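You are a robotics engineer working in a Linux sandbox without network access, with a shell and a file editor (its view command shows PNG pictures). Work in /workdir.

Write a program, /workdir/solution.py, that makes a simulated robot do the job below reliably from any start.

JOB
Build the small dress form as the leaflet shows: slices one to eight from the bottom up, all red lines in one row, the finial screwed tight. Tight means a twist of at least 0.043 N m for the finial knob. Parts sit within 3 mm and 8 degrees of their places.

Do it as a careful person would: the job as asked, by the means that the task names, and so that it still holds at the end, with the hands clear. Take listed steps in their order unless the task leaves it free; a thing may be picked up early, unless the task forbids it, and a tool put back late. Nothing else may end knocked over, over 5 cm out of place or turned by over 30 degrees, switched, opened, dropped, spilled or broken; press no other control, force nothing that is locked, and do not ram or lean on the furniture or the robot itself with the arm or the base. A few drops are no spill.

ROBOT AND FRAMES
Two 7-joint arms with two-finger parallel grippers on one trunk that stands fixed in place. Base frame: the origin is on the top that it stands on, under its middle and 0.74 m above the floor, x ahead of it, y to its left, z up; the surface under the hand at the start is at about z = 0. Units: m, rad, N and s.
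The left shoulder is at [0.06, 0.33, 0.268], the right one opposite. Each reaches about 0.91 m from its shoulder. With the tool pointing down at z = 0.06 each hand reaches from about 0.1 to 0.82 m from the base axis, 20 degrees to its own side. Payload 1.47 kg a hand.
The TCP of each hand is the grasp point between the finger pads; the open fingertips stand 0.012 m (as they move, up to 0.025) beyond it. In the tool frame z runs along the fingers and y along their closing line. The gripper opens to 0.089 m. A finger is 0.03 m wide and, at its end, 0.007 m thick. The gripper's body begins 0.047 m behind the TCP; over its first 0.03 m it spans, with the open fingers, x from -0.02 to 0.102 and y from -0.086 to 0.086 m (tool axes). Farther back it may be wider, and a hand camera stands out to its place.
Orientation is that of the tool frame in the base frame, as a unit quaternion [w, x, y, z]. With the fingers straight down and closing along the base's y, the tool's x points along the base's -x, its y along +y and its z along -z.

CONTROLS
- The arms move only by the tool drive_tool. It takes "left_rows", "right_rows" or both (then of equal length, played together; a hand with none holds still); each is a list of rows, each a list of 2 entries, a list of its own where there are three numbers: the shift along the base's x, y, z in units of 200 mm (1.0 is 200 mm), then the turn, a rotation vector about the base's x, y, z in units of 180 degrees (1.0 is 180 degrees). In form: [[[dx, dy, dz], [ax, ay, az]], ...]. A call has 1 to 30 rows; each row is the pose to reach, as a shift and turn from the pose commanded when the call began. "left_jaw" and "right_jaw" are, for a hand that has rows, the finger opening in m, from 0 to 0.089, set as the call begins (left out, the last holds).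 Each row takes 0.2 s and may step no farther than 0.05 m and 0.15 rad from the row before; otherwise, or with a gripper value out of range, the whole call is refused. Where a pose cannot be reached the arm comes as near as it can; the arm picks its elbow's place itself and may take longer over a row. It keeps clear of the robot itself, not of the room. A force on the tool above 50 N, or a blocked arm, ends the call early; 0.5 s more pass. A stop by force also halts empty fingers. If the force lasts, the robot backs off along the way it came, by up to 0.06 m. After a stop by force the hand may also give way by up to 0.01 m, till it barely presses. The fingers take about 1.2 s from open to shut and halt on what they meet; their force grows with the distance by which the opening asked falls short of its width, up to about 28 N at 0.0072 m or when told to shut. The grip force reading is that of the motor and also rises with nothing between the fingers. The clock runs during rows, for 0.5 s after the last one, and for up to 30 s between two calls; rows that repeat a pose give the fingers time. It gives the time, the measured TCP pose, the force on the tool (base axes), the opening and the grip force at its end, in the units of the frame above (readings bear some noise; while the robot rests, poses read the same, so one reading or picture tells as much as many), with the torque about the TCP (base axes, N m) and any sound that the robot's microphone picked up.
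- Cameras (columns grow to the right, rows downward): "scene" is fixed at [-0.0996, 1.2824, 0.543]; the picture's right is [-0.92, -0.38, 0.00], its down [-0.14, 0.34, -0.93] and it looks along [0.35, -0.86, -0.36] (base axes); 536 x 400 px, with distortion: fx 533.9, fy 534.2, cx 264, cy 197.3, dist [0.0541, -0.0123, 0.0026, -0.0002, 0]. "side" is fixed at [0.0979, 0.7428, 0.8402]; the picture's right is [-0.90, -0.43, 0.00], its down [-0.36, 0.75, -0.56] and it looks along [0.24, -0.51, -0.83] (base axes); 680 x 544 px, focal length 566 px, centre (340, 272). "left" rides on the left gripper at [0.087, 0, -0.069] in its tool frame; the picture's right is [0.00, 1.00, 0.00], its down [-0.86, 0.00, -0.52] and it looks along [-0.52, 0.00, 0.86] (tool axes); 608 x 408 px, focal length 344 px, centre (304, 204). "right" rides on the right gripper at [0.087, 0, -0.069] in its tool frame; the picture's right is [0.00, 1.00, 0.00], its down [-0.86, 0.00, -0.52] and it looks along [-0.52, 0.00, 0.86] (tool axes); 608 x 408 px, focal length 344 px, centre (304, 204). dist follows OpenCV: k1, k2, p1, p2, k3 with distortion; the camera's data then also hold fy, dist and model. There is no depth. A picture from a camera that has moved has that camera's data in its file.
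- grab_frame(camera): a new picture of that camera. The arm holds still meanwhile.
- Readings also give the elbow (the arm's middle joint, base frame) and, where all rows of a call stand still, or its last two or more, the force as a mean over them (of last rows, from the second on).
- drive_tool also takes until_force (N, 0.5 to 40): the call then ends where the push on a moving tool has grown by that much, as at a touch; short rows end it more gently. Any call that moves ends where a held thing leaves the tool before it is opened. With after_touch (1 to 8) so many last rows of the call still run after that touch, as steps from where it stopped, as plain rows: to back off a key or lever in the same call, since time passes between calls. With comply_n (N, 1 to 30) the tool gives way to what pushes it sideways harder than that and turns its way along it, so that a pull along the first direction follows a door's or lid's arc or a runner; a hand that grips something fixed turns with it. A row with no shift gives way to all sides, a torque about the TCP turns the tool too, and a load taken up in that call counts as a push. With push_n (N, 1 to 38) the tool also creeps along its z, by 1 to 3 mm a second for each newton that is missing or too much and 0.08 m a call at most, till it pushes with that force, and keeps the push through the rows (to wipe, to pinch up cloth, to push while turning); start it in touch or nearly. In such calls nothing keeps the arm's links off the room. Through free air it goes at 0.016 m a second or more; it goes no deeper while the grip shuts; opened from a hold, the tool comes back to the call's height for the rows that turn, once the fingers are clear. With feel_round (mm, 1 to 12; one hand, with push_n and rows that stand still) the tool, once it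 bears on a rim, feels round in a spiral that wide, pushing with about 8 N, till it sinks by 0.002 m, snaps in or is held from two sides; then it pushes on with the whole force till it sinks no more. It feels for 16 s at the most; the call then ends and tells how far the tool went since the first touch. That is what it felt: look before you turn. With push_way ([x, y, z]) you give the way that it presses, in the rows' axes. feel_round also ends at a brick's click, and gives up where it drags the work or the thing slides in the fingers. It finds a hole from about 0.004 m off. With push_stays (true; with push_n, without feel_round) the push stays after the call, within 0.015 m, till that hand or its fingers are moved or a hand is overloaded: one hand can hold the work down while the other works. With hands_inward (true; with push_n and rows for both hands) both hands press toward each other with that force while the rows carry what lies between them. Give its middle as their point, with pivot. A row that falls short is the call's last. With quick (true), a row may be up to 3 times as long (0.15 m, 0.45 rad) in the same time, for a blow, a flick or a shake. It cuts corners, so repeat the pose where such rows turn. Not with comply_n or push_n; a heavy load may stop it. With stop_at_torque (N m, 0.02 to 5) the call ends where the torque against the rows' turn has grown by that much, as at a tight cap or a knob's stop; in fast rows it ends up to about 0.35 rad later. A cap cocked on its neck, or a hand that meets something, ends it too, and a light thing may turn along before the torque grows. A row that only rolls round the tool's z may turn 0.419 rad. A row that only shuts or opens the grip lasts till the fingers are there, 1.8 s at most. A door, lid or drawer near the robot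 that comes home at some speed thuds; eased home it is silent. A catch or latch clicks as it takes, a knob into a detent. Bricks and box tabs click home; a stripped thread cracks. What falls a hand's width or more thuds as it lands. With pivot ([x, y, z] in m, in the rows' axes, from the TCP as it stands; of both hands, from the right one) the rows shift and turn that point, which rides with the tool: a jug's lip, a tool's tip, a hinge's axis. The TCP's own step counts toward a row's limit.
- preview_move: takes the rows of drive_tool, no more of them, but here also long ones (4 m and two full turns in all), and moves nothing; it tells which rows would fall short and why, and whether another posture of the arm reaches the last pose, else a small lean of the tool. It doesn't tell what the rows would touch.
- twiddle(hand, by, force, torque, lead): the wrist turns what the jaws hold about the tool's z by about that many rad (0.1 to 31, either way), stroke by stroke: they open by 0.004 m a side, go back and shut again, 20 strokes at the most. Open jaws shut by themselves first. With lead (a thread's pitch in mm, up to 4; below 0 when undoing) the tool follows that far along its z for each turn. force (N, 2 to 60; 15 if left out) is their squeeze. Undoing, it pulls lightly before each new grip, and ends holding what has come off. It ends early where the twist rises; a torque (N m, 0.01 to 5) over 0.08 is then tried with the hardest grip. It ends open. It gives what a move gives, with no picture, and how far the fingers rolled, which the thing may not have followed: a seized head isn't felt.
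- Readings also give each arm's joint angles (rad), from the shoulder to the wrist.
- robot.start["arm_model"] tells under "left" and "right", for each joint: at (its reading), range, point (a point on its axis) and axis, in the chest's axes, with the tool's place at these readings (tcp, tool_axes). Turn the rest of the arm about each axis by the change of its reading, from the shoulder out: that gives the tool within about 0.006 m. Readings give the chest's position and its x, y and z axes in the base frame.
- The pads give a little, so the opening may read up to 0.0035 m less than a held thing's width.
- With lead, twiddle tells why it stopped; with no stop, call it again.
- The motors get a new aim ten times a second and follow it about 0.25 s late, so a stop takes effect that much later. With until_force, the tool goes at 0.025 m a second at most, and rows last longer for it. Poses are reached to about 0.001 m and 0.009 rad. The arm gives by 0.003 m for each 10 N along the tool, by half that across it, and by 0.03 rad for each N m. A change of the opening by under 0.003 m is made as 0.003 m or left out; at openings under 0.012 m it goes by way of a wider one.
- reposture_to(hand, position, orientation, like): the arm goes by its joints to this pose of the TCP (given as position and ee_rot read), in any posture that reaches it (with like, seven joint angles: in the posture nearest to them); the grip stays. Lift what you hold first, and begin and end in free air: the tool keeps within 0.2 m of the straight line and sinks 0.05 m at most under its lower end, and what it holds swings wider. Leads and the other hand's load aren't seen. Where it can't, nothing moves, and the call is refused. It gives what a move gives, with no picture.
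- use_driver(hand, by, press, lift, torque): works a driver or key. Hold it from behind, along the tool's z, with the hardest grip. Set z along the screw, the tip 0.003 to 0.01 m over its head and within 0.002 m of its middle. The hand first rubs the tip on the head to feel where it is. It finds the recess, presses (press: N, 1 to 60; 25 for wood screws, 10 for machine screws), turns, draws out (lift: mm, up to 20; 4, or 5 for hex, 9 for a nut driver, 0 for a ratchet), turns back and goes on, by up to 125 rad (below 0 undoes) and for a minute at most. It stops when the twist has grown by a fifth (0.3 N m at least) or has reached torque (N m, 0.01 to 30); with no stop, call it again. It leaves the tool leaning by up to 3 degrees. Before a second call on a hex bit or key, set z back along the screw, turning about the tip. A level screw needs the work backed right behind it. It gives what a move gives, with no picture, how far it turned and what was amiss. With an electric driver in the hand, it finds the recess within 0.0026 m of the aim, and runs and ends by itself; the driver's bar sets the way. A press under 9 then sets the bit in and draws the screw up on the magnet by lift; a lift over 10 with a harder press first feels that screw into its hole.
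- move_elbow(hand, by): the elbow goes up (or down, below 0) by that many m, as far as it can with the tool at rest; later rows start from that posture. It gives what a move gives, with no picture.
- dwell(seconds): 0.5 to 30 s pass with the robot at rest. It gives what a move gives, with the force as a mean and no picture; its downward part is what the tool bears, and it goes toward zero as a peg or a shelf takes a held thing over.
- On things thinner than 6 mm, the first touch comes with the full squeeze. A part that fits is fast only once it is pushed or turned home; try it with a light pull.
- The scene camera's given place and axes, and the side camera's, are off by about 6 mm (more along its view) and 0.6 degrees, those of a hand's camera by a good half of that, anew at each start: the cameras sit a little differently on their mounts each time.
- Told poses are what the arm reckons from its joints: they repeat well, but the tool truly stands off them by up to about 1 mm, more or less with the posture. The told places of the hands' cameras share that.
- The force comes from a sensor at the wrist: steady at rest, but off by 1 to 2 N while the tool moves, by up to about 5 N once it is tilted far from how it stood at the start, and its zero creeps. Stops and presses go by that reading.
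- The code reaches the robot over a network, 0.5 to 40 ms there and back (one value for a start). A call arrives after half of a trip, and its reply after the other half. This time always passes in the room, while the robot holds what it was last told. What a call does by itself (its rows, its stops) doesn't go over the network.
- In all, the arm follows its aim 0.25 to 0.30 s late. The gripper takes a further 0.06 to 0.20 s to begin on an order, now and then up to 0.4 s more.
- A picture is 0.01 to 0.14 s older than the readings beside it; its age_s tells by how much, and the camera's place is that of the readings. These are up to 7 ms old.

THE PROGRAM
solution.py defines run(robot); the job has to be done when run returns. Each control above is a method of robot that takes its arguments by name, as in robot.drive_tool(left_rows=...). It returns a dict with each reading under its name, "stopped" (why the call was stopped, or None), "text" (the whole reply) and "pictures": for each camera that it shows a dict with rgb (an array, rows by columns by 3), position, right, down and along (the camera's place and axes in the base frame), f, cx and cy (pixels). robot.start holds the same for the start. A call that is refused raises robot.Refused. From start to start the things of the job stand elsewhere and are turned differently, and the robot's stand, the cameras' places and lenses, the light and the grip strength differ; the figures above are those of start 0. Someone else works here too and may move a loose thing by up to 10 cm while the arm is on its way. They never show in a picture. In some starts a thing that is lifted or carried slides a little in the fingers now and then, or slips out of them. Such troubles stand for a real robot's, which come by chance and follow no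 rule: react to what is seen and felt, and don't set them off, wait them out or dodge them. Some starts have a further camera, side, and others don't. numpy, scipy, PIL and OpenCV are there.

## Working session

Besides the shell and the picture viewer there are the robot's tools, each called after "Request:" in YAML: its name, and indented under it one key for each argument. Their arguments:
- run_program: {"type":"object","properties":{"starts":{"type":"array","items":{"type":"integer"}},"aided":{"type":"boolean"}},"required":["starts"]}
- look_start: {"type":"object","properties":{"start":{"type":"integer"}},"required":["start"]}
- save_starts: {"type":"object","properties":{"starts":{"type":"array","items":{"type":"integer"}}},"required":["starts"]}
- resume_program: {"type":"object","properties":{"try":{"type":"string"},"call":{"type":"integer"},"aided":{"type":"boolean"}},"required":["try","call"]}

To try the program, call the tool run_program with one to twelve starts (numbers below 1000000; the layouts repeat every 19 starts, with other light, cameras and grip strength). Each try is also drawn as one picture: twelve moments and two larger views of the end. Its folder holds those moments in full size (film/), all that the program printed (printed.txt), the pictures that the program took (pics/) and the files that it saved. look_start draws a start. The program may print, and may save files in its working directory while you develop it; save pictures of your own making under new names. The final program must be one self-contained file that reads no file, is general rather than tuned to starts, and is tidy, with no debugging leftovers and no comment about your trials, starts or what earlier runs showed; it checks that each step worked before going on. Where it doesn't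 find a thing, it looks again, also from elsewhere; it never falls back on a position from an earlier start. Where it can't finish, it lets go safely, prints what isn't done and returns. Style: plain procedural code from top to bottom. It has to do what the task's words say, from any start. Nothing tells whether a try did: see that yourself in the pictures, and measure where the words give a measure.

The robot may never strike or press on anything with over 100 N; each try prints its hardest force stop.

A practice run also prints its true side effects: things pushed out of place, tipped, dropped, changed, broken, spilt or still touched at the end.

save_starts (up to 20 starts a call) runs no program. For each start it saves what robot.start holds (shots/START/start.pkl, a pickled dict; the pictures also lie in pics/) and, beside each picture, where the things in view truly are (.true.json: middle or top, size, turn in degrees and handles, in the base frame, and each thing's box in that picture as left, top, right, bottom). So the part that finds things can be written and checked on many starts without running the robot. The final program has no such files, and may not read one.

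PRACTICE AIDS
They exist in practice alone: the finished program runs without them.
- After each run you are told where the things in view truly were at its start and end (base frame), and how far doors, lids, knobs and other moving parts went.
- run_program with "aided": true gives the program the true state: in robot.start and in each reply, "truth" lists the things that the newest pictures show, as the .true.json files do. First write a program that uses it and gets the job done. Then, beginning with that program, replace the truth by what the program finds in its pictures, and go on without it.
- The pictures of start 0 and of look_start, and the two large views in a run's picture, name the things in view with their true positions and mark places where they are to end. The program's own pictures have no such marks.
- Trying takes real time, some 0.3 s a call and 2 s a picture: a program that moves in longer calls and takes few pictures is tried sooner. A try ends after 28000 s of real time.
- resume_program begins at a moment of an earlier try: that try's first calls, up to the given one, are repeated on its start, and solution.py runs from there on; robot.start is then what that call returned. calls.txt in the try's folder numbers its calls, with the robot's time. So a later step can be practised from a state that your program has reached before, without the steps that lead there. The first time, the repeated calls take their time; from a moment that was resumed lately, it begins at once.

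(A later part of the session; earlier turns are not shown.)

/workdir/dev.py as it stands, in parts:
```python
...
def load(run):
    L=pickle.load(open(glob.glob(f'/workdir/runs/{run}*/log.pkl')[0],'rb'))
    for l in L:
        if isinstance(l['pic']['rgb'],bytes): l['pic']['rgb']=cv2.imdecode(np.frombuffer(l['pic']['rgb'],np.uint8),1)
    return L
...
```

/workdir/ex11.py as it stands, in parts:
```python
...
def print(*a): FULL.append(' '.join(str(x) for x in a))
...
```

View /workdir/runs/074_start222/film.png

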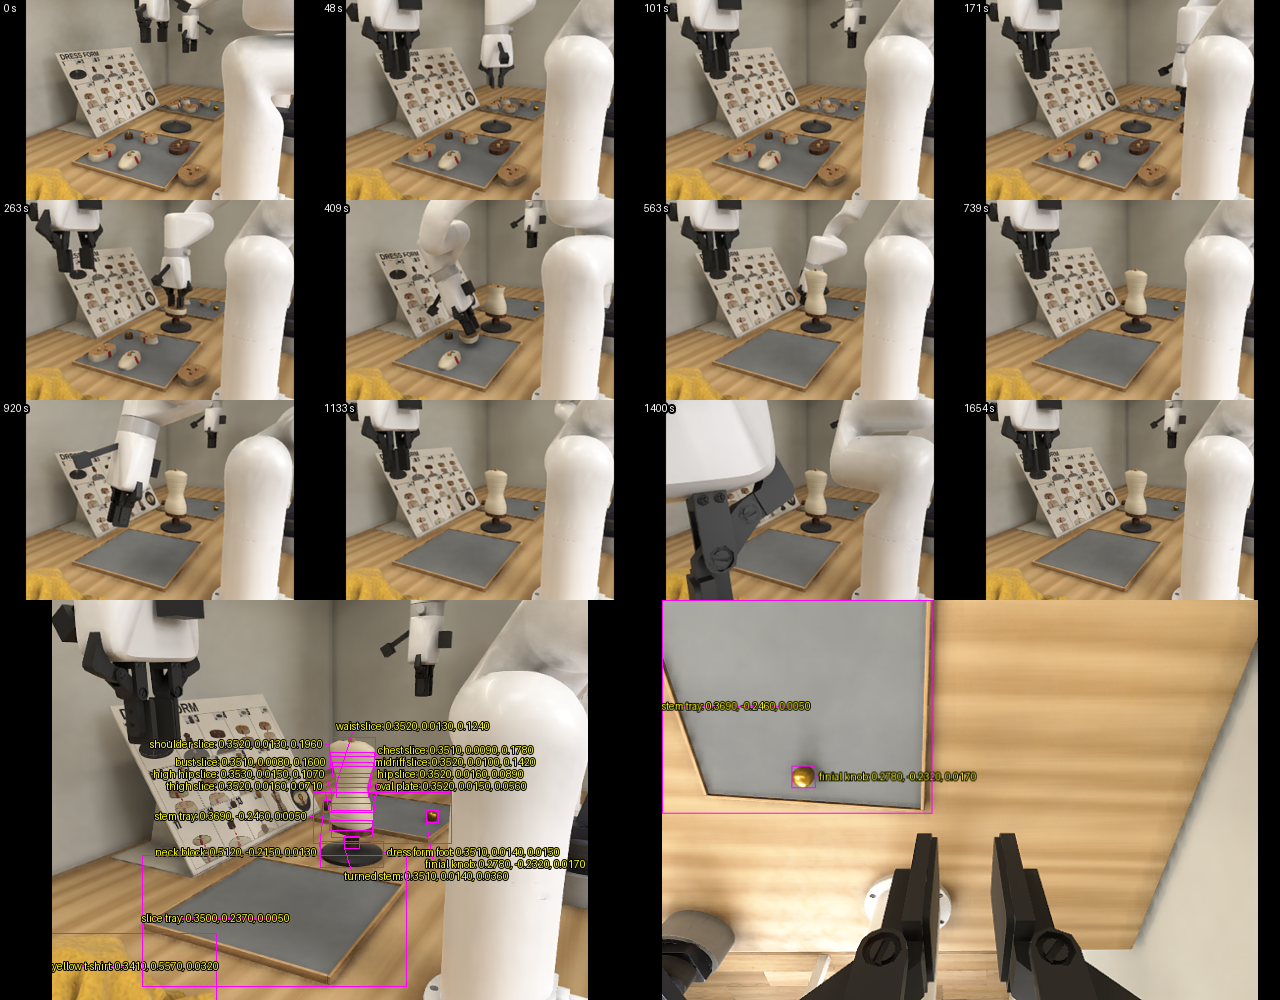

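```bash
cd /workdir && cp solution.py old/solution_074.py && cp -r src old/src_074 && cat runs/074_start222/printed.txt && wc -l runs/074_start222/calls.txt && ls runs/074_start222/pics | tail -40 && tail -60 runs/074_start222/calls.txt | cut -c1-200
```

```text
The right hand has lost hold of: stem
The right hand has lost hold of: stem
The left hand has lost hold of: neck block
The right hand has lost hold of: neck block
Not done: these parts are not on the form: neck block, finial
1014 runs/074_start222/calls.txt
945_left.json
945_left.png
948_left.json
948_left.png
951_left.json
951_left.png
953_left.json
953_left.png
955_left.json
955_left.png
958_left.json
958_left.png
961_left.json
961_left.png
964_left.json
964_left.png
967_left.json
967_left.png
970_left.json
970_left.png
972_left.json
972_left.png
974_left.json
974_left.png
977_left.json
977_left.png
980_left.json
980_left.png
984_left.json
984_left.png
987_left.json
987_left.png
990_left.json
990_left.png
993_left.json
993_left.png
996_left.json
996_left.png
998_left.json
998_left.png
955 1521.1 s grab_frame
956 1523.2 s reposture_to
957 1523.2 s grab_frame
958 1537.0 s reposture_to
959 1537.0 s grab_frame
960 1539.4 s drive_tool
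961 1540.6 s reposture_to
962 1540.6 s grab_frame
963 1542.9 s reposture_to
964 1543.8 s reposture_to
965 1543.8 s grab_frame
966 1544.9 s reposture_to
967 1548.5 s reposture_to
968 1548.5 s grab_frame
969 1557.2 s reposture_to
970 1558.4 s reposture_to
971 1558.4 s grab_frame
972 1561.5 s drive_tool
973 1563.1 s reposture_to
974 1563.1 s grab_frame
975 1564.6 s reposture_to
976 1567.2 s reposture_to
977 1567.2 s grab_frame
978 1569.0 s reposture_to
979 1572.9 s reposture_to
980 1574.2 s reposture_to
981 1574.2 s grab_frame
982 1580.3 s reposture_to
983 1580.3 s grab_frame
984 1585.1 s reposture_to
985 1585.9 s drive_tool
986 1588.2 s reposture_to
987 1588.2 s grab_frame
988 1591.5 s reposture_to
989 1591.5 s grab_frame
990 1593.6 s reposture_to
991 1594.5 s reposture_to
992 1594.5 s grab_frame
993 1599.2 s reposture_to
994 1599.2 s grab_frame
995 1602.7 s reposture_to
996 1602.7 s grab_frame
997 1607.3 s reposture_to
998 1608.0 s drive_tool
999 1609.2 s reposture_to
1000 1609.2 s grab_frame
1001 1611.5 s reposture_to
1002 1611.5 s grab_frame
1003 1615.5 s reposture_to
1004 1615.5 s grab_frame
1005 1626.6 s drive_tool
1006 1629.2 s reposture_to
1007 1630.7 s reposture_to
1008 1630.7 s grab_frame
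1009 1635.4 s reposture_to
1010 1635.4 s grab_frame
1011 1637.1 s reposture_to
1012 1637.1 s grab_frame
1013 1652.0 s reposture_to
1014 1653.9 s reposture_to
```

```bash
cd /workdir && sed -n 1040,1460p solution.py
```

```text
    for poses in (face_guesses if name in LINED else blob_guesses)(views[0], name, floor, allowed):
        found = [[best_shift(view, name, T, 0.004 if name in LINED else 0.01) for view in views] for T in poses]
        scores = np.array([np.mean([score for score, _ in shifted]) for shifted in found])
        starts, most = [], 8 if MODELS[name]["period"] else 40
        for k in np.argsort(-scores)[:np.sum(scores > max(0.25, 0.7 * scores.max()))]:
            if len(starts) < most and all(np.linalg.norm(rotvec(inverse(T) @ poses[k])) > 0.45 for T in starts):
                starts.append(np.mean([T for _, T in found[k]], 0))
        guesses += [best_of([fit_freely(views, name, T) for T in starts])] if starts else []
    return sorted(guesses, key=lambda guess: -guess[0])


def likeliest_pose(views, name, guess):
    """The pose, in any attitude and near the guess, that best explains some close views: (likeness, pose)."""
    place, height = middle_of(name, guess), max(lowest_point(name, guess), 0.0)
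    fits = [fit_freely(views, name, search(views[0], name, guess, 0.006))]
    floors = [height, 0.002] if height > 0.004 else [height]    # a guess from one view may float
    for k, floor in product(range(len(views)), floors):
        fits += tumbled_guesses(views[k:] + views[:k], name, floor,
                                lambda places: np.hypot(*(places - place)[:, :2].T) < 0.035)
    score, T = best_of(fits)
    if name == "finial" and is_convincing(name, score):    # it is so round that every attitude has to be tried
        middle = MODELS[name]["rise"] / 2 * UP
        poses = resting_poses(views[0], name, middle, apply(T, middle), 0.0, attitudes(0.3, 1))
        fits += [fit_freely(views, name, shift(*apply(T - pose, middle)) @ pose) for pose in poses]
    return best_of(fits)


def is_tumbled(name, T):
    return tilt_of(T) > (1.1 if name in LINED else 0.6)


def is_upturned(name, T):
    return name in LINED and tilt_of(T) > 2.35


def settled(name, T):
    """A measured pose made exact: flat if the part stands on the table or a tray, with y level if it has rolled."""
    x, y, _ = apply(T, MODELS[name]["rise"] * UP)
    floor = TRAY * (T[2, 3] > TRAY / 2)
    if tilt_of(T) < (0.04 if name in LINED else 0.4 if name == "finial" else 0.17):
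        return upright(x, y, floor if abs(T[2, 3] - floor) < 0.004 else T[2, 3], yaw_of(T))
    return T @ turn(0, 0, np.arctan2(-T[2, 1], -T[2, 0])) if is_tumbled(name, T) and name not in LINED else T


# ---------------------------------------------------------------- looking round

def fixed_balls(job, snug=False):
    """What stands on the table and may hide a part: the arms' columns, the camera stand and the form."""
    columns = [arm["balls"][arm["link"] == 0] for arm in job["arm"].values()]
    return np.vstack([*columns, pedestal_balls()[:20], form_balls(job, snug)])


def on_open_table(job, places):
    """Which places lie on the table, clear of the robot, the leaflet and the form."""
    aside, ahead = places[:, 1] - job["room"]["middle"], job["room"]["leaflet"] - places[:, 0]
    free = ball_gaps(places[:, None], 0.012, fixed_balls(job)) > 0
    return free & (places[:, 0] > -0.05) & (ahead > np.where(np.abs(aside) < 0.25, -0.01, -0.15)) & (aside > -0.68)


def anywhere(job):
    """A test that allows all places on the table, those by the form too."""
    return lambda places: on_open_table({**job, "form": None}, places)


def table_spots(job, x, y, reach_x, reach_y):
    """A grid of places round (x, y) at which a part might stand."""
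    spots = np.mgrid[x - reach_x:x + reach_x:0.025, y - reach_y:y + reach_y:0.025, 0.02:0.021].reshape(3, -1).T
    return spots[on_open_table(job, spots)]


def spots_shown(job, hand, tool, spots, distance):
    """Which spots the hand's camera would show well from this pose."""
    view = {**job["lens"][hand], "tool": tool, "mount": job["mount"][hand], "jaw": jaw_of(job, hand), "covers": []}
    eye, balls = camera_of(view)[:3, 3], fixed_balls(job, True)
    rays = spots - eye
    length = np.linalg.norm(rays, axis=1)
    shown = in_sight(view, project(view, spots), 0.035 * view["f"] / distance)
    shown &= (length < 1.25 * distance) & (rays[:, 2] < -0.72 * length)
    along = np.clip(unit(rays) @ (balls[:, :3] - eye).T, 0, length[:, None] - 0.02)
    passing = np.linalg.norm(eye + along[..., None] * unit(rays)[:, None] - balls[:, :3], axis=2)
    return shown & np.all(passing > np.minimum(balls[:, 3] + 0.01, cdist(spots, balls[:, :3]) - 0.005), axis=1)


def views_over(job, hand, spots, distance):
    """Moves the hand from one vantage to the next till its camera has shown the spots, and yields each view."""
    rng, tools = job["chance"], []
    for spot in spots[rng.integers(0, len(spots), 120)] if len(spots) else ():
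        inward = job["arm"][hand]["point"][0] - spot
        tool = pointing_down(*spot, np.arctan2(inward[1], inward[0]) + rng.uniform(-1.9, 1.9), rng.uniform(-0.3, 0.3))
        camera = tool @ job["mount"][hand]
        tools.append(shift(*(spot - apply(camera, [0, -0.12 * distance, distance]))) @ tool)
    if not tools:
        return
    Q, gaps = postures(job, hand, np.array(tools)[:, None])
    tools, Q = np.array(tools)[gaps > 0.015], Q[gaps > 0.015]
    shown = np.array([spots_shown(job, hand, tool, spots, distance) for tool in tools]).reshape(len(tools), len(spots))
    while shown.sum(1).max(initial=0) > min(2, len(spots) // 4):
        best = np.argmax(shown.sum(1) / (4 + np.abs(Q - joints(job, hand)).max(1)))
        if travel(job, hand, tools[best], Q[best]):
            yield look(job, hand)
            shown[:, shown[best]] = False
        shown[best] = False


def hands_near(job, y):
    return HANDS if y > job["room"]["middle"] else HANDS[::-1]


def views_round(job, T, height=0.0, distance=0.27):
    """Yields views of the table at some height: round the pose T if there is one, then all over."""
    middle = job["room"]["middle"]
    areas = [] if T is None else [(hand, T[0, 3], T[1, 3], 0.125, 0.125) for hand in hands_near(job, T[1, 3])]
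    for reach_x, reach_y in ((0.26, 0.22), (0.36, 0.34)):
        areas += [(hand, 0.26, middle + side * reach_y, reach_x, reach_y) for hand, side in zip(HANDS[::-1], (-1, 1))]
    for hand, *area in areas:
        park(job, other_hand(hand))
        yield from views_over(job, hand, table_spots(job, *area) + height * UP, distance)


def loose_parts(job):
    return ORDER[ORDER.index(job["top"]) + 1:]


def seat_of(job, name):
    return job["form"] @ shift(0, 0, SEATS[name])


def whereabouts(job):
    """The likeliest pose of each loose part that has been seen, and the view of it. No two share a place."""
    found = {}
    for _, name, T, view in sorted(job["sightings"], key=lambda sighting: -sighting[0]):
        if name not in found and all(np.linalg.norm((T - other)[:2, 3]) > 0.018 for other, _ in found.values()):
            found[name] = T, view
    return found


def forget(job, name):
    job["sightings"] = [sighting for sighting in job["sightings"] if sighting[1] != name]


def remember(job, name, T, view):
    """Notes a part's pose as surer than all earlier sightings."""
    forget(job, name)
    job["sightings"].append((2.0 + job["now"]["time"], name, T, view))


def note_parts(job, view):
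    job["sightings"] += recognise(view, loose_parts(job), 0.003, lambda places: on_open_table(job, places))


def survey(job):
    """Looks over the table till all loose parts have been seen."""
    for view in views_round(job, None):
        note_parts(job, view)
        if set(loose_parts(job)) <= set(whereabouts(job)):
            break


def close_views(job, place):
    """Up to three views of a place from close by and from different sides, the steepest first."""
    tools = np.array([pointing_down(*place, yaw, lean) @ shift(-0.02, 0, -back) for yaw, lean, back
                      in product(np.arange(12) * np.pi / 6, (0.3, 0, -0.3, -0.45), (0.11, 0.17, 0.24))])
    views = []
    for hand in hands_near(job, place[1]):
        if len(views) < 2:
            park(job, other_hand(hand))
            set_jaw(job, hand, 0.02)
            Q, gaps = postures(job, hand, tools[:, None])
            eyes = (tools @ job["mount"][hand])[:, :3, 3] - place
            merit = unit(eyes)[:, 2] - 3 * np.linalg.norm(eyes, axis=1) - 0.01 * np.abs(Q - joints(job, hand)).max(1)
            for k in np.argsort(-merit):
                novel = all(unit(eyes[k]) @ unit(camera_of(view)[:3, 3] - place) < 0.84 for view in views)
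                if len(views) < 3 and novel and gaps[k] > 0.005 \
                        and spots_shown(job, hand, tools[k], place[None], 0.3)[0] and travel(job, hand, tools[k], Q[k]):
                    views.append(look(job, hand))
    return views


def examine(job, name, guess):
    """Looks closely where a part seems to be, and notes it if it is there, whichever way up. True if it is."""
    views = close_views(job, middle_of(name, guess))
    if len(views) < 2:
        return False
    score, T = likeliest_pose(views, name, guess)
    seated = sits_right(job, name, T) and min(edge_score(view, name, T) for view in views) > 0.42
    if not (is_convincing(name, score) or seated) or is_taken(job, name, T):
        return False
    remember(job, name, settled(name, T), views[0])
    return True


def is_taken(job, name, T):
    """Whether another part is known to be where this one would be."""
    others = [middle_of(other, pose) for other, (pose, _) in whereabouts(job).items() if other != name]
    others += [middle_of(other, seat_of(job, other)) for other in ORDER[:ORDER.index(job["top"]) + 1]]
    return cdist([middle_of(name, T)], others).min() < 0.011


def find_part(job, name, last):
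    """Looks for a part that is missing: round its last place, all over the table and on the form. True if found."""
    seat, examined = seat_of(job, name), []
    if last is not None and np.linalg.norm((last - seat)[:2, 3]) < 0.06 and examine(job, name, seat):
        return True
    for view in views_round(job, last):
        note_parts(job, view)
        guesses = [T for other, (T, _) in whereabouts(job).items() if other == name]
        guesses += [T for score, T in tumbled_guesses([view], name, 0.003, anywhere(job)) if is_convincing(name, score)]
        forget(job, name)
        for T in guesses:
            place = middle_of(name, T)
            if not is_taken(job, name, T) and sum(np.linalg.norm(place - other) < 0.02 for other in examined) < 2:
                examined.append(place)
                if examine(job, name, T):
                    return True
    return examine(job, name, seat)


def find_form(job):
    """Looks for the foot, or for the highest slice on it. True if found."""
    name = "foot" if SEATS[job["top"]] < SEATS["slice 1"] else min(job["top"], "slice 8", key=ORDER.index)
    start = shift(0.3, 0.06, 0) if job["form"] is None else job["form"]
    for view in views_round(job, start, SEATS[name], 0.36 - 0.6 * SEATS[name]):
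        found = recognise(view, [name], SEATS[name], anywhere(job))
        if found:
            T = best_of(found)[2]
            if name == "foot" or np.linalg.norm((T - start)[:2, 3]) > 0.005:    # else the foot is where it was measured
                job["form"] = upright(T[0, 3], T[1, 3], 0, yaw_of(T))
            return True
    return False


# ---------------------------------------------------------------- getting ready

def new_job(robot):
    """All that is known about the robot and the work. The room is taken as tight till it has been seen."""
    job = {"robot": robot, "now": dict(robot.start), "chance": np.random.default_rng(0),
           "arm": {hand: build_arm(robot.start, hand) for hand in HANDS},
           "shut": dict.fromkeys(HANDS, False), "form": None, "top": "foot",
           "sightings": [], "tried grips": [], "tried ways": []}
    arm, pictures = job["arm"]["right"], robot.start["pictures"]
    reached = np.min(ball_centres(arm, joints(job, "right"))[0, :, 1] - arm["balls"][:, 3])
    job["room"] = {"leaflet": 0.42, "middle": min(0.225, reached + WALL - 0.01)}
    job["told mount"] = {hand: inverse(tool_pose(job, hand)) @ told_camera(pictures[hand]) for hand in HANDS}
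    job["mount"] = dict(job["told mount"])
    job["lens"] = {hand: make_view(pictures[hand], None, None, 0) for hand in HANDS}
    return job


def leaflet_edge(job, views):
    """How far ahead the leaflet begins: where, behind the foot, the yellow of the wood gives way to paper."""
    room = job["room"]
    points = np.moveaxis(np.mgrid[room["leaflet"] - 0.05:0.62:0.005, -0.08:0.081:0.01, :1], 0, -1)[:, :, 0]
    points[..., 1] += room["middle"]
    yellow = []
    for view in views:
        places = project(view, points)
        seen = in_sight(view, places.reshape(-1, 2)).reshape(places.shape[:2])
        yellow.append(np.ma.array(np.log(pixels(view["rgb"], places) + 8) @ [1, 0, -1], mask=~seen))
    yellow = np.ma.hstack(yellow)
    profile = np.ma.median(yellow, axis=1).filled(0.0) * (yellow.count(1) >= 8)
    drop = np.convolve(profile, [-0.25] * 4 + [0.25] * 4, "valid")
    first = np.argmax(drop > 0.6 * drop.max())
    return points[4 + first + drop[first:first + 5].argmax(), 0, 0] - 0.012 if drop.max() > 0.2 else room["leaflet"]


def calibrate(job, hand):
    """Views the foot from all round to learn how the hand's camera truly sits. False if the foot didn't stay."""
    x, y, _ = job["form"][:3, 3]
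    vantages = [(0.9, 0.08), (1.7, 0.2), (2.5, 0.07), (3.0, 0.1), (-2.5, 0.2), (-1.7, 0.08), (-0.9, 0.16), (0, 0.1)]
    tools = np.array([pointing_down(x, y, 0.01, yaw, lean) @ shift(0, 0, -back)
                      for yaw, back in vantages for lean in (0, 0.35, -0.3)])
    Q, gaps = postures(job, hand, tools[:, None], "table")
    chosen = np.argmax(gaps.reshape(-1, 3) > 0.012, axis=1) + 3 * np.arange(len(vantages))
    views = []
    for k in chosen[np.argsort(-Q[chosen, 6] * np.sign(joints(job, hand)[6]))]:
        if gaps[k] > 0.012 and travel(job, hand, tools[k], Q[k]):
            views.append(look(job, hand))
            if edge_score(views[-1], "foot", measure(views[-1:], "foot", job["form"], 0.025, 0.02)) < 0.35:
                return False
    if len(views) < 4:
        return False
    T, mount = refine(views, "foot", job["form"], [0.01, 0.01, 0.0005, 0.002, 0.002, 0.1],
                      (25, 10, 9, 9, 7, 6, 5, 4, 3, 2, 2), [0.005] * 3 + [0.01] * 3)
    views = [{**view, "mount": mount} for view in views]
    if min(edge_score(view, "foot", T) for view in views) < 0.45:
        return False
    job["mount"][hand], job["form"] = mount, upright(T[0, 3], T[1, 3], 0, yaw_of(T))
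    job["room"]["leaflet"] = leaflet_edge(job, views)
    return True


def get_ready(job):
    """Finds the foot, calibrates both hand cameras on it and surveys the parts. True if building can begin."""
    for hand in HANDS:
        set_jaw(job, hand, 0.02)
    if not find_form(job):
        return False
    x, y, _ = job["form"][:3, 3]
    job["room"] = {"leaflet": max(job["room"]["leaflet"] - 0.01, x + 0.12), "middle": y}
    for hand in HANDS:
        for attempt in range(5):
            park(job, other_hand(hand))
            if calibrate(job, hand):
                break
            if attempt == 4 or not find_form(job):
                return False
    survey(job)
    return True


# ---------------------------------------------------------------- ways to hold a part
# A grip is (the tool's pose in the part's frame, the width held, a drawback).

LEANS = (0.3, -0.3, 0.45, -0.45, 0.6, 0.9)


def upright_grips(name, leans):
    """Keyed parts are held by their pegs, round ones by the body."""
    model = MODELS[name]
    over = model["rise"] + 0.0012
    if not model["period"]:
        holds = [(0, 0.0055, yaw, off, 2 * model["radius"], 0.3 * abs(off))
                 for yaw in np.arange(12) * np.pi / 6 for off in ((0, 0.007, -0.007) if leans == (0,) else (0,))]
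    elif name in ("stem", "slice 8"):
        holds = [(0, over, yaw, 0, 0.0102 if name == "stem" else 0.008, 0) for yaw in np.arange(4) * np.pi / 2]
    else:
        holds = [(-0.00065, over, yaw, 0, 0.0316, 0) for yaw in (np.pi / 2, -np.pi / 2)]
        holds += [(-0.012, over, yaw + side, 0, 0.009, 0.011) for yaw in (-0.5, 0, 0.5) for side in (0, np.pi)]
    return [(pointing_down(x, 0, z + 0.005 * abs(np.sin(lean)), yaw, lean)
             @ shift(off + 0.01 * np.sign(lean), 0, -fingertip(width)), width, drawback + 0.01 * abs(lean))
            for x, z, yaw, off, width, drawback in holds for lean in leans]


def finger_room(name, T, tool, width, tip):
    """How far the fingers' corners, at z = tip in the tool's frame, stay above the part's lowest point."""
    corners = [[x, side * (width / 2 + 0.007), tip] for x in (-0.015, 0.015) for side in (-1, 1)]
    return apply(tool, corners)[:, 2].min() - lowest_point(name, T)


def righted(name, T, G, width):
    """How this grip can best set down a part that lay at T, at the origin: so that it stands, or else on its side."""
    tipping = np.arange(0, 1.1 if name in LINED else 0.7, 0.07)    # from these tilts it drops onto its underside
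    for tilt in [*tipping, *np.arange(1.6, tilt_of(T), 0.1), tilt_of(T)]:
        pose = turn(*(tilt_of(T) - tilt) * unit(np.cross(T[:3, 2], UP))) @ T
        pose[:3, 3] = 0, 0, -(MODELS[name]["vertices"] @ pose[2, :3]).min()
        tool = pose @ G
        steep = tool[2, 2] < -0.57 and tool[2, 0] > -0.53 and (name not in LINED or abs(tool[2, 1]) < 0.62)
        if steep and finger_room(name, pose, tool, width, fingertip(width)) > 0.0005:
            break
    return pose


def edge_grips(name, T):
    """Grips on the two faces, short of the pegs, for a slice or the plate that stands on its edge."""
    model, grips = MODELS[name], []
    pegs = model["vertices"][model["vertices"][:, 2] > model["rise"] + 0.003]
    for lean, yaw in product((0, 0.25, -0.25, 0.5, -0.5), (np.pi / 2, -np.pi / 2)):
        outward = upright(0, 0, model["rise"] / 2, np.arctan2(T[2, 1], T[2, 0]) + lean) @ turn(0, np.pi / 2, 0)
        tips = max(np.max(pegs @ outward[:3, 2]) + 0.002, np.max(model["body"] @ outward[:3, 2]) - 0.018)
        G = outward @ pointing_down(0, 0, tips + fingertip(model["rise"]), yaw)
        if finger_room(name, T, T @ G, model["rise"] + 0.012, fingertip(model["rise"])) > 0.002:
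            grips.append((G, model["rise"], 0.015 * abs(lean)))
    return grips


def tumbled_grips(name, T):
    """Grips on the body: from its underside for a slice or the plate, else from above and best so as to right it."""
    lined, grips = name in LINED, []
    if lined and not is_upturned(name, T):
        return edge_grips(name, T)
    core = turn(np.pi, 0, 0) if lined else shift(0, 0, 0.012 if name == "finial" else 0.008) @ turn(0, -tilt_of(T), 0)
    yaws = np.arange(4) * np.pi / 2 if lined or abs(T[2, 2]) < 0.3 else (0, np.pi)
    ways = [(0.009, 0), (0.019, 0)] if lined else [(0.011, roll) for roll in (0, 0.3, -0.3, 0.55, -0.55)]
    for yaw, lean, off, (depth, roll) in product(yaws, (0, 0.25, -0.25, 0.5, -0.45, 0.8), (0, 0.008, -0.008), ways):
        tips = turn(0, 0, roll) @ core @ pointing_down(0, 0, 0, yaw, lean) @ shift(off, 0, depth)
        x, y, z = apply(inverse(tips), MODELS[name]["vertices"]).T
        under = np.abs(x) < 0.015
        raised = max(0.0, 0.002 - finger_room(name, T, T @ tips, np.ptp(y[under]), 0)) / max(-(T @ tips)[2, 2], 0.1)
        between = y[under & (z < -raised)]
        if raised < depth - 0.003 and len(between) > 8 and np.ptp(between) < OPEN - 0.012:
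            width = np.ptp(between)
            G = tips @ shift(0, between.max() - width / 2, -fingertip(width) - raised)
            wedge = np.ptp(y[under]) - width
            left = 25 * abs(off) + abs(lean) / 2 if lined else max(tilt_of(righted(name, T, G, width)), 0.35)
            grips.append((G, width, 0.03 * left + 0.4 * raised + 3 * wedge + 0.02 * abs(roll)))
    return grips


def in_the_way(job, name, tool, width):
    """The other loose parts that the open fingers would meet on their way down to this tool pose."""
    names = []
    for other, (T, _) in whereabouts(job).items():
        x, y, z = apply(inverse(tool) @ T, MODELS[other]["vertices"]).T
        if other != name and np.any((np.abs(x) < 0.016) & (np.abs(y) < width / 2 + 0.014) & (z < fingertip(width))):
            names.append(other)
    return names


def crowding(view, name, T, G, width):
    """How much stands where the fingers would come down beside the part."""
    x, y = np.meshgrid(np.arange(-0.018, 0.0181, 0.002), width / 2 + np.arange(0.001, 0.017, 0.002))
    prints = np.vstack([np.column_stack([x.ravel(), side * y.ravel(), np.full(x.size, 0.022)]) for side in (1, -1)])
    slope = roughness(covered_by(view, name, T), apply(T @ G, prints))
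    return np.maximum(np.nan_to_num(slope, nan=0.03) - 0.025, 0).mean()


def seat_turns(name):
    """The turns about the form's axis with which a part may be brought to its seat."""
    return [turn(0, 0, yaw) for yaw in np.arange(0, 6.2, MODELS[name]["period"] or np.pi / 6)]


def seat_stroke(name, seat, held):
    """The tool's poses for setting a part on: beside and above the seat, on it, and any rolls needed there."""
    tool = seat @ inverse(held)
    aside = apply(held, MODELS[name]["body"])[:, 0].max() + 0.012
    rolled = [seat @ turn(0, 0, -roll) @ inverse(held) for roll in (0.8, 1.6) if name == "neck block"]
    return [shift(0, 0, 0.05) @ tool @ shift(-max(aside, 0.03), 0, 0), tool, *rolled]


def tried(job, hand, tools):
    """For each tool pose, a drawback that grows each time that this hand has tried it at this step of the job."""
```

```bash
cd /workdir && cat > /tmp/seen.py <<'E'
import json, glob, numpy as np, cv2, os, re
d='runs/074_start222/pics'
P=np.array([0.512,-0.215,0.013])
tiles=[]
files=sorted(glob.glob(d+'/*.json'), key=lambda f:int(os.path.basename(f).split('_')[0]))
print(len(files), json.load(open(files[-1])))
for f in files:
    n=int(os.path.basename(f).split('_')[0])
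    if n<380 or 'true' in f: continue
    j=json.load(open(f))
    p=np.array(j['position']); r=P-p
    z=r@np.array(j['along'])
    if z<=0: continue
    u=j['cx']+j['f']*(r@np.array(j['right']))/z; v=j['cy']+j['f']*(r@np.array(j['down']))/z
    if 5<u<603 and 5<v<403 and np.linalg.norm(r)<0.42:
        im=cv2.imread(f[:-5]+'.png'); im=cv2.copyMakeBorder(im,70,70,70,70,cv2.BORDER_CONSTANT)
        t=im[int(v):int(v)+140,int(u):int(u)+140].copy()
        cv2.putText(t,'%d %.2f'%(n,np.linalg.norm(r)),(2,14),0,0.5,(0,0,255),1)
        tiles.append(t)
print(len(tiles))
tiles=tiles[:54]
while len(tiles)%9: tiles.append(np.zeros((140,140,3),np.uint8))
cv2.imwrite('/tmp/seen.png',np.vstack([np.hstack(tiles[i:i+9]) for i in range(0,len(tiles),9)]))
E
python3 /tmp/seen.py; sed -n 1690,2023p solution.py
```

```text
348 {'position': [0.4523, -0.0448, 0.361], 'right': [-0.5022, -0.8648, -0.0006], 'down': [-0.5782, 0.3352, 0.7438], 'along': [-0.643, 0.374, -0.6684], 'f': 344.4, 'cx': 304.0, 'cy': 204.0, 'age_s': 0.027}
43
def has_caught(job, hand, held):
    """Whether the held finial's thread has caught: the neck block then rises with it, a little way on its peg."""
    pressed, views = tool_pose(job, hand), []
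    for height in (0.001, 0.0055):
        glide(job, hand, shift(0, 0, height) @ pressed, 0.002)
        views.append(look(job, hand))
    glide(job, hand, shift(0, 0, 0.001) @ pressed, 0.001, until_force=5)
    first = covered_by(views[0], "finial", views[0]["tool"] @ held)
    line = outline(first, MODELS["neck block"], search(first, "neck block", seat_of(job, "neck block"), 0.007))
    steps = np.array([(0, row) for row in range(-10, 4)])
    before, after = (outline_scores(view, line, steps).argmax() for view in views)
    return before - after < 3


def turn_home(job, hand, name, seat, held):
    """Nothing shows how the neck block's square socket is turned, so it is tried in small steps. True if it went on."""
    height = 0.0065    # over the seat, where it rests on the peg
    for roll in np.arange(0.0, 1.6, 0.075):
        goal, expected = seat @ turn(0, 0, -roll) @ inverse(held), height
        if roll:
            glide(job, hand, shift(0, 0, max(0.0105 - height, 0.003)) @ tool_pose(job, hand))
            glide(job, hand, shift(0, 0, 0.0105) @ goal, 0.001)
        height = lower(job, hand, goal, 5)
        if height > 0.002 and abs(height - expected) > 0.0012:    # it may have slid in the fingers
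            held = pose_in_hand(look(job, hand), name, held)
            if held is None:
                return False
            height = (tool_pose(job, hand) @ held - seat)[2, 3]
        if height <= 0.002 or jaw_of(job, hand) < 0.004:
            return True
    return False


def press_home(job, hand, name, seat, held, feel):
    """Lowers the held part onto the pegs, and if it may, feels round for them. True if it went home."""
    goal = seat @ inverse(held)
    if name == "finial":
        return lower(job, hand, goal, 5) < 0.0058 or has_caught(job, hand, held)
    if name == "neck block":
        return turn_home(job, hand, name, seat, held)
    if lower(job, hand, goal, 7) > 0.0025 and feel and jaw_of(job, hand) > 0.004:
        drive(job, hand, [(np.zeros(3), np.zeros(3))] * 3, push_n=8, feel_round=3)
    return (tool_pose(job, hand) - goal)[2, 3] < 0.0025


def square_up(job, hand, name, held):
    """Brings the seated part, within the joints' play, to the form's axis and red line, so that errors don't add up."""
    glide(job, hand, shift(0, 0, 0.0018) @ tool_pose(job, hand))    # takes the pressure off
    if MODELS[name]["period"]:
        held = pose_in_hand(look(job, hand), name, held)
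    if held is not None:
        T = tool_pose(job, hand) @ held
        off = (job["form"] - T)[:2, 3]
        off = unit(off) * np.clip(np.linalg.norm(off) - 0.0003, 0, 0.002)
        back = np.clip(-askew(job, name, T), -0.2, 0.2)
        if np.linalg.norm(off) > 0.0003 or abs(back) > 0.02:
            glide(job, hand, shift(*off, 0) @ T @ turn(0, 0, back) @ inverse(held), 0.0005)


def set_on(job, hand, name, held, width):
    """Brings the held part to the form and seats it. True if it went home; the hand then still holds it."""
    for attempt in range(4):
        spins = seat_turns(name)
        strokes = [seat_stroke(name, seat_of(job, name) @ spin, held) for spin in spins]
        Q, gaps = postures(job, hand, strokes, "form")
        best = np.argmax(np.minimum(gaps, 0.02) - 0.001 * np.abs(Q - joints(job, hand)).max(1))
        if gaps[best] < -0.003 or not travel(job, hand, strokes[best][0], Q[best]) or not holding(job, hand, width):
            return False
        view = look(job, hand)
        held = pose_in_hand(view, name, held)
        if held is None:
            return False
        seat = aim_on_top(job, covered_by(view, name, view["tool"] @ held), name)
        if seat is None:
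            back_off(job, hand, 0.04)
            if not find_form(job):
                return False
            park(job, other_hand(hand))
            continue
        seat = seat @ spins[best]
        for height, stride in ((0.024, 0.015), (0.013, 0.006)):
            if holding(job, hand, width):
                glide(job, hand, shift(0, 0, height) @ seat @ inverse(held), stride)
        again = pose_in_hand(look(job, hand), name, held)
        if again is not None and np.abs(apply(again - held, MODELS[name]["vertices"])[:, :2]).max() > 0.0012:
            held = again
        for _ in range(2):
            hover = shift(0, 0, 0.013) @ seat @ inverse(held)
            if np.linalg.norm((hover - tool_pose(job, hand))[:2, 3]) > 0.0004:
                glide(job, hand, hover, 0.003)
        if holding(job, hand, width) and press_home(job, hand, name, seat, held, attempt > 0):
            if holding(job, hand, width) and name != "finial":
                square_up(job, hand, name, held)
            return holding(job, hand, width)
        back_off(job, hand, 0.04)
        if not holding(job, hand, width):
            return False
    return False


def sits_right(job, name, T):
    x, y, z = (T - seat_of(job, name))[:3, 3]
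    return np.hypot(x, y) < 0.005 and abs(askew(job, name, T)) < 0.14 and tilt_of(T) < 0.1 \
        and -0.005 < z < (0.007 if name == "finial" else 0.0035)


def is_seated(job, view, name):
    """Whether the view shows the part on its seat."""
    T = measure([view], name, seat_of(job, name), 0.006)
    return edge_score(view, name, T) > 0.36 and sits_right(job, name, T)


def move_part(job, name, hand, grip, to_seat):
    """Takes a part to its seat, or else to a free spot where it stands better. Gives where it was last known to be."""
    T = whereabouts(job)[name][0]
    upturned = is_upturned(name, T)
    places = [] if to_seat else free_spots(job, other_hand(hand) if upturned else hand, name)
    park(job, other_hand(hand))
    held = grasp(job, hand, name, T, *grip)
    if held is None:
        return T
    back_off(job, hand)
    if upturned:
        hand, held = hand_over(job, hand, name, held)
    if to_seat and holding(job, hand, grip[1]) and set_on(job, hand, name, held, grip[1]):
        let_go(job, hand)
        if is_seated(job, look(job, hand), name):
            job["top"] = name
    elif is_loaded(job, hand):
        T = put_down(job, hand, name, held, T, places)
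        if T is not None and tilt_of(T) < 0.01:
            remember(job, name, T, look(job, hand))
    unload(job, hand)
    last = tool_pose(job, hand) @ held
    if job["shut"][hand]:
        print(f"The {hand} hand has lost hold of: {name}")
        back_off(job, hand, 0.03)    # the fingers must not open between the part's pegs
        set_jaw(job, hand, 0.02)
    return last


def make_room(job, name, tool, width):
    """Sets aside a neighbour that keeps the fingers from a part. True if there was one to take."""
    for other in in_the_way(job, name, tool, width):
        hand, grip, _ = plan_grip(job, other)
        if hand is not None:
            move_part(job, other, hand, grip, False)
            return True
    return False


def add_part(job, name):
    """Finds a part and sets it on the form, trying again where something goes wrong. True if it is on."""
    last = None
    for _ in range(14):
        if name not in whereabouts(job) and not find_part(job, name, last):
            return False
        last = whereabouts(job)[name][0]
        if sits_right(job, name, last):
            job["top"] = name
        else:
            hand, grip, to_seat = plan_grip(job, name)
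            if hand is None or make_room(job, name, last @ grip[0], grip[1]):
                forget(job, name)
            else:
                last = move_part(job, name, hand, grip, to_seat)
        if job["top"] == name:
            forget(job, name)
            return True
    return False


# ---------------------------------------------------------------- screwing the finial tight

def side_grips():
    """Level grips on the chest, each (the tool's pose in the form's frame, the width held, a drawback)."""
    holds = [(-0.0048, 0.166, yaw, 0, 0.0547, 0) for yaw in (0, np.pi)]
    holds += [(0, 0.15, yaw, rise, 0.073, 0.005) for yaw in (np.pi / 2, -np.pi / 2) for rise in (0, 0.2)]
    return [(pointing_down(0, y, z, yaw + skew, rise - np.pi / 2) @ shift(0, 0, -0.006),
             width, drawback + 0.06 * abs(skew))
            for y, z, yaw, rise, width, drawback in holds for skew in (0, 0.2, -0.2)]


def plan_screwing(job, hand):
    """The hand's grip on the finial as (tool pose, posture above it), or None."""
    G = pointing_down(0, 0, 0.004 + fingertip(2 * MODELS["finial"]["radius"]), 0)
    tools = [seat_of(job, "finial") @ spin @ G for spin in seat_turns("finial")]
    strokes = [[shift(0, 0, 0.06) @ tool, *(tool @ turn(0, 0, 1.05 * k) for k in range(4))] for tool in tools]
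    Q, gaps = postures(job, hand, strokes, "form")
    best = first_reachable(job, hand, Q, np.minimum(gaps, 0.02) - 0.002 * np.abs(np.abs(Q[:, 6]) - np.pi / 2), gaps > 0)
    return None if best is None else (tools[best], Q[best])


def plan_steadying(job):
    """The best grip on the chest that leaves the finial to the other hand: (hand, grip, width, posture), or None."""
    options, widths, drawbacks = (np.array(column) for column in zip(*side_grips()))
    tools, plans = job["form"] @ options, []
    for hand in HANDS:
        Q, gaps = level_postures(job, hand, np.stack([tools @ shift(0, 0, -0.085), tools], 1), "form")
        effort = 0.001 * np.abs(Q - joints(job, hand)).sum(1)
        merit = np.minimum(gaps, 0.025) - drawbacks - effort - tried(job, hand, tools)
        plans += [(merit[k], hand, k, Q[k]) for k in np.flatnonzero(gaps > 0.003)]
    for _, hand, k, Q in sorted(plans, key=lambda plan: -plan[0]):
        (gripping,), _ = solve_joints(job["arm"][hand], tools[k:k + 1], Q[None])
        if plan_screwing(supposing(job, hand, gripping), other_hand(hand)) and route(job, hand, joints(job, hand), Q):
            return hand, options[k], widths[k], Q
    return None


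def measure_torso(job, hand):
    """The pose of the pile of slices as a level hand sees it, or None if it isn't there."""
    view = look(job, hand)
    T, _ = refine([view], "torso", job["form"], [0.004, 0.004, 0.0005, 0.001, 0.001, 0.02], (20, 8, 6, 5, 4, 3, 2, 2))
    return T if edge_score(view, "torso", T) > 0.3 else None


def steady(job, hand, G, width, posture):
    """Takes the form by its chest. True if the hand holds it."""
    set_jaw(job, hand, OPEN)
    job["tried grips"].append((hand, job["form"] @ G))
    if not travel(job, hand, job["form"] @ G @ shift(0, 0, -0.085), posture):
        return False
    T = measure_torso(job, hand)
    if T is None:
        return False
    if glide(job, hand, shift(*(T - job["form"])[:2, 3], 0) @ job["form"] @ G, 0.008, until_force=5):
        set_jaw(job, hand, 0)
        if holding(job, hand, width):
            return True
    release_form(job, hand)
    return False


def release_form(job, hand):
    set_jaw(job, hand, OPEN)
    back_off(job, hand, 0.085)


def measure_finial(job, view):
    """The finial's pose, turned as the top slice is, from a view from above; or None if it isn't there."""
    shoulder = search(view, "slice 8", seat_of(job, "slice 8"), 0.008, SKEWS)
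    shoulder, _ = refine([view], "slice 8", shoulder, [0.003, 0.003, 0.0005, 0.002, 0.002, 0.1])
    seat = shoulder @ shift(0, 0, SEATS["finial"] - SEATS["slice 8"])
    fits = [refine([view], "finial", seat @ shift(0, 0, up), [0.0007, 0.0007, 0.003, 0.002, 0.002, 1e-5])[0]
            for up in (0, 0.003, 0.006)]
    score, T = best_of((edge_score(view, "finial", T), T) for T in fits)
    return T if score > 0.4 else None


def screw_down(job, hand):
    """Turns the finial till the twist has risen to what is asked. True if it has."""
    width = 2 * MODELS["finial"]["radius"]
    set_jaw(job, hand, width + 0.012)
    plan = plan_screwing(job, hand)
    if plan is None or not travel(job, hand, shift(0, 0, 0.06) @ plan[0], plan[1]):
        return False
    T = measure_finial(job, look(job, hand))
    if T is None:
        return False
    tight, grip = False, shift(*(T - seat_of(job, "finial"))[:2, 3], 0) @ plan[0]
    for _ in range(14):    # the fingers creep up the round knob, so they are set anew for each turn
        if not glide(job, hand, grip, 0.008, until_force=5):
            break
        reply = call(job, "twiddle", hand=hand, by=2 * np.pi, force=15, torque=TWIST, lead=1.0)
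        tight = "rose to the torque" in reply["text"]
        if tight or reply["stopped"]:
            break
    if tight:    # the screwing has dragged the neck block to one end of its play: bring it back to the middle
        set_jaw(job, hand, 0)
        glide(job, hand, tool_pose(job, hand) @ turn(0, 0, -0.1))
    set_jaw(job, hand, width + 0.012)
    back_off(job, hand)
    return tight


def centre_form(job, holder):
    """The steadying hand brings the top back to the foot's middle and red line. True if the finial is down there."""
    form, width = job["form"], jaw_of(job, holder)
    for attempts_left in (3, 2, 1, 0):
        set_jaw(job, holder, width + 0.008)    # the form leans a little while it is held
        T = measure_finial(job, look(job, other_hand(holder)))
        if T is None:
            return False
        off, skew = (form - T)[:2, 3], askew(job, "slice 8", T)
        if not attempts_left or np.linalg.norm(off) > 0.006 or (np.linalg.norm(off) < 0.001 and abs(skew) < 0.04):
            break
        set_jaw(job, holder, 0)
        back = shift(*off, 0) @ form @ turn(0, 0, np.clip(-0.5 * skew, -0.04, 0.04))
        glide(job, holder, back @ inverse(form) @ tool_pose(job, holder), 0.001)
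    return sits_right(job, "finial", T) and abs(skew) < 0.1 and T[2, 3] < SEATS["finial"] + 0.0037


def tighten(job):
    """One hand steadies the form while the other screws the finial down. True if it is tight."""
    for attempt in range(4):
        if attempt and not find_form(job):
            return False
        for hand in HANDS:
            park(job, hand)
        plan = plan_steadying(job)
        if plan and steady(job, *plan):
            holder = plan[0]
            tight = screw_down(job, other_hand(holder)) and centre_form(job, holder)
            park(job, other_hand(holder))
            release_form(job, holder)
            if tight:
                return measure_torso(job, holder) is not None
    return False


# ---------------------------------------------------------------- the job

def build(job):
    """Does the job's steps in their order. Gives what isn't done, or None."""
    if not get_ready(job):
        return "the foot wasn't found or didn't stay in place, so nothing is built"
    for name in loose_parts(job):
        if not add_part(job, name):
            return "these parts are not on the form: " + ", ".join(loose_parts(job))
        job.update({"tried grips": [], "tried ways": []})
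    return None if tighten(job) else "the finial isn't known to be tight"


def run(robot):
    job = new_job(robot)
    try:
        undone = build(job)
    except robot.Refused as refusal:
        undone = f"the work stopped with the {job['top']} on top, as a move was refused ({refusal})"
    for hand in HANDS:
        unload(job, hand)
    for hand in HANDS:
        park(job, hand)
    print("Not done: " + undone if undone else "The dress form is built and its finial is tight.")
```

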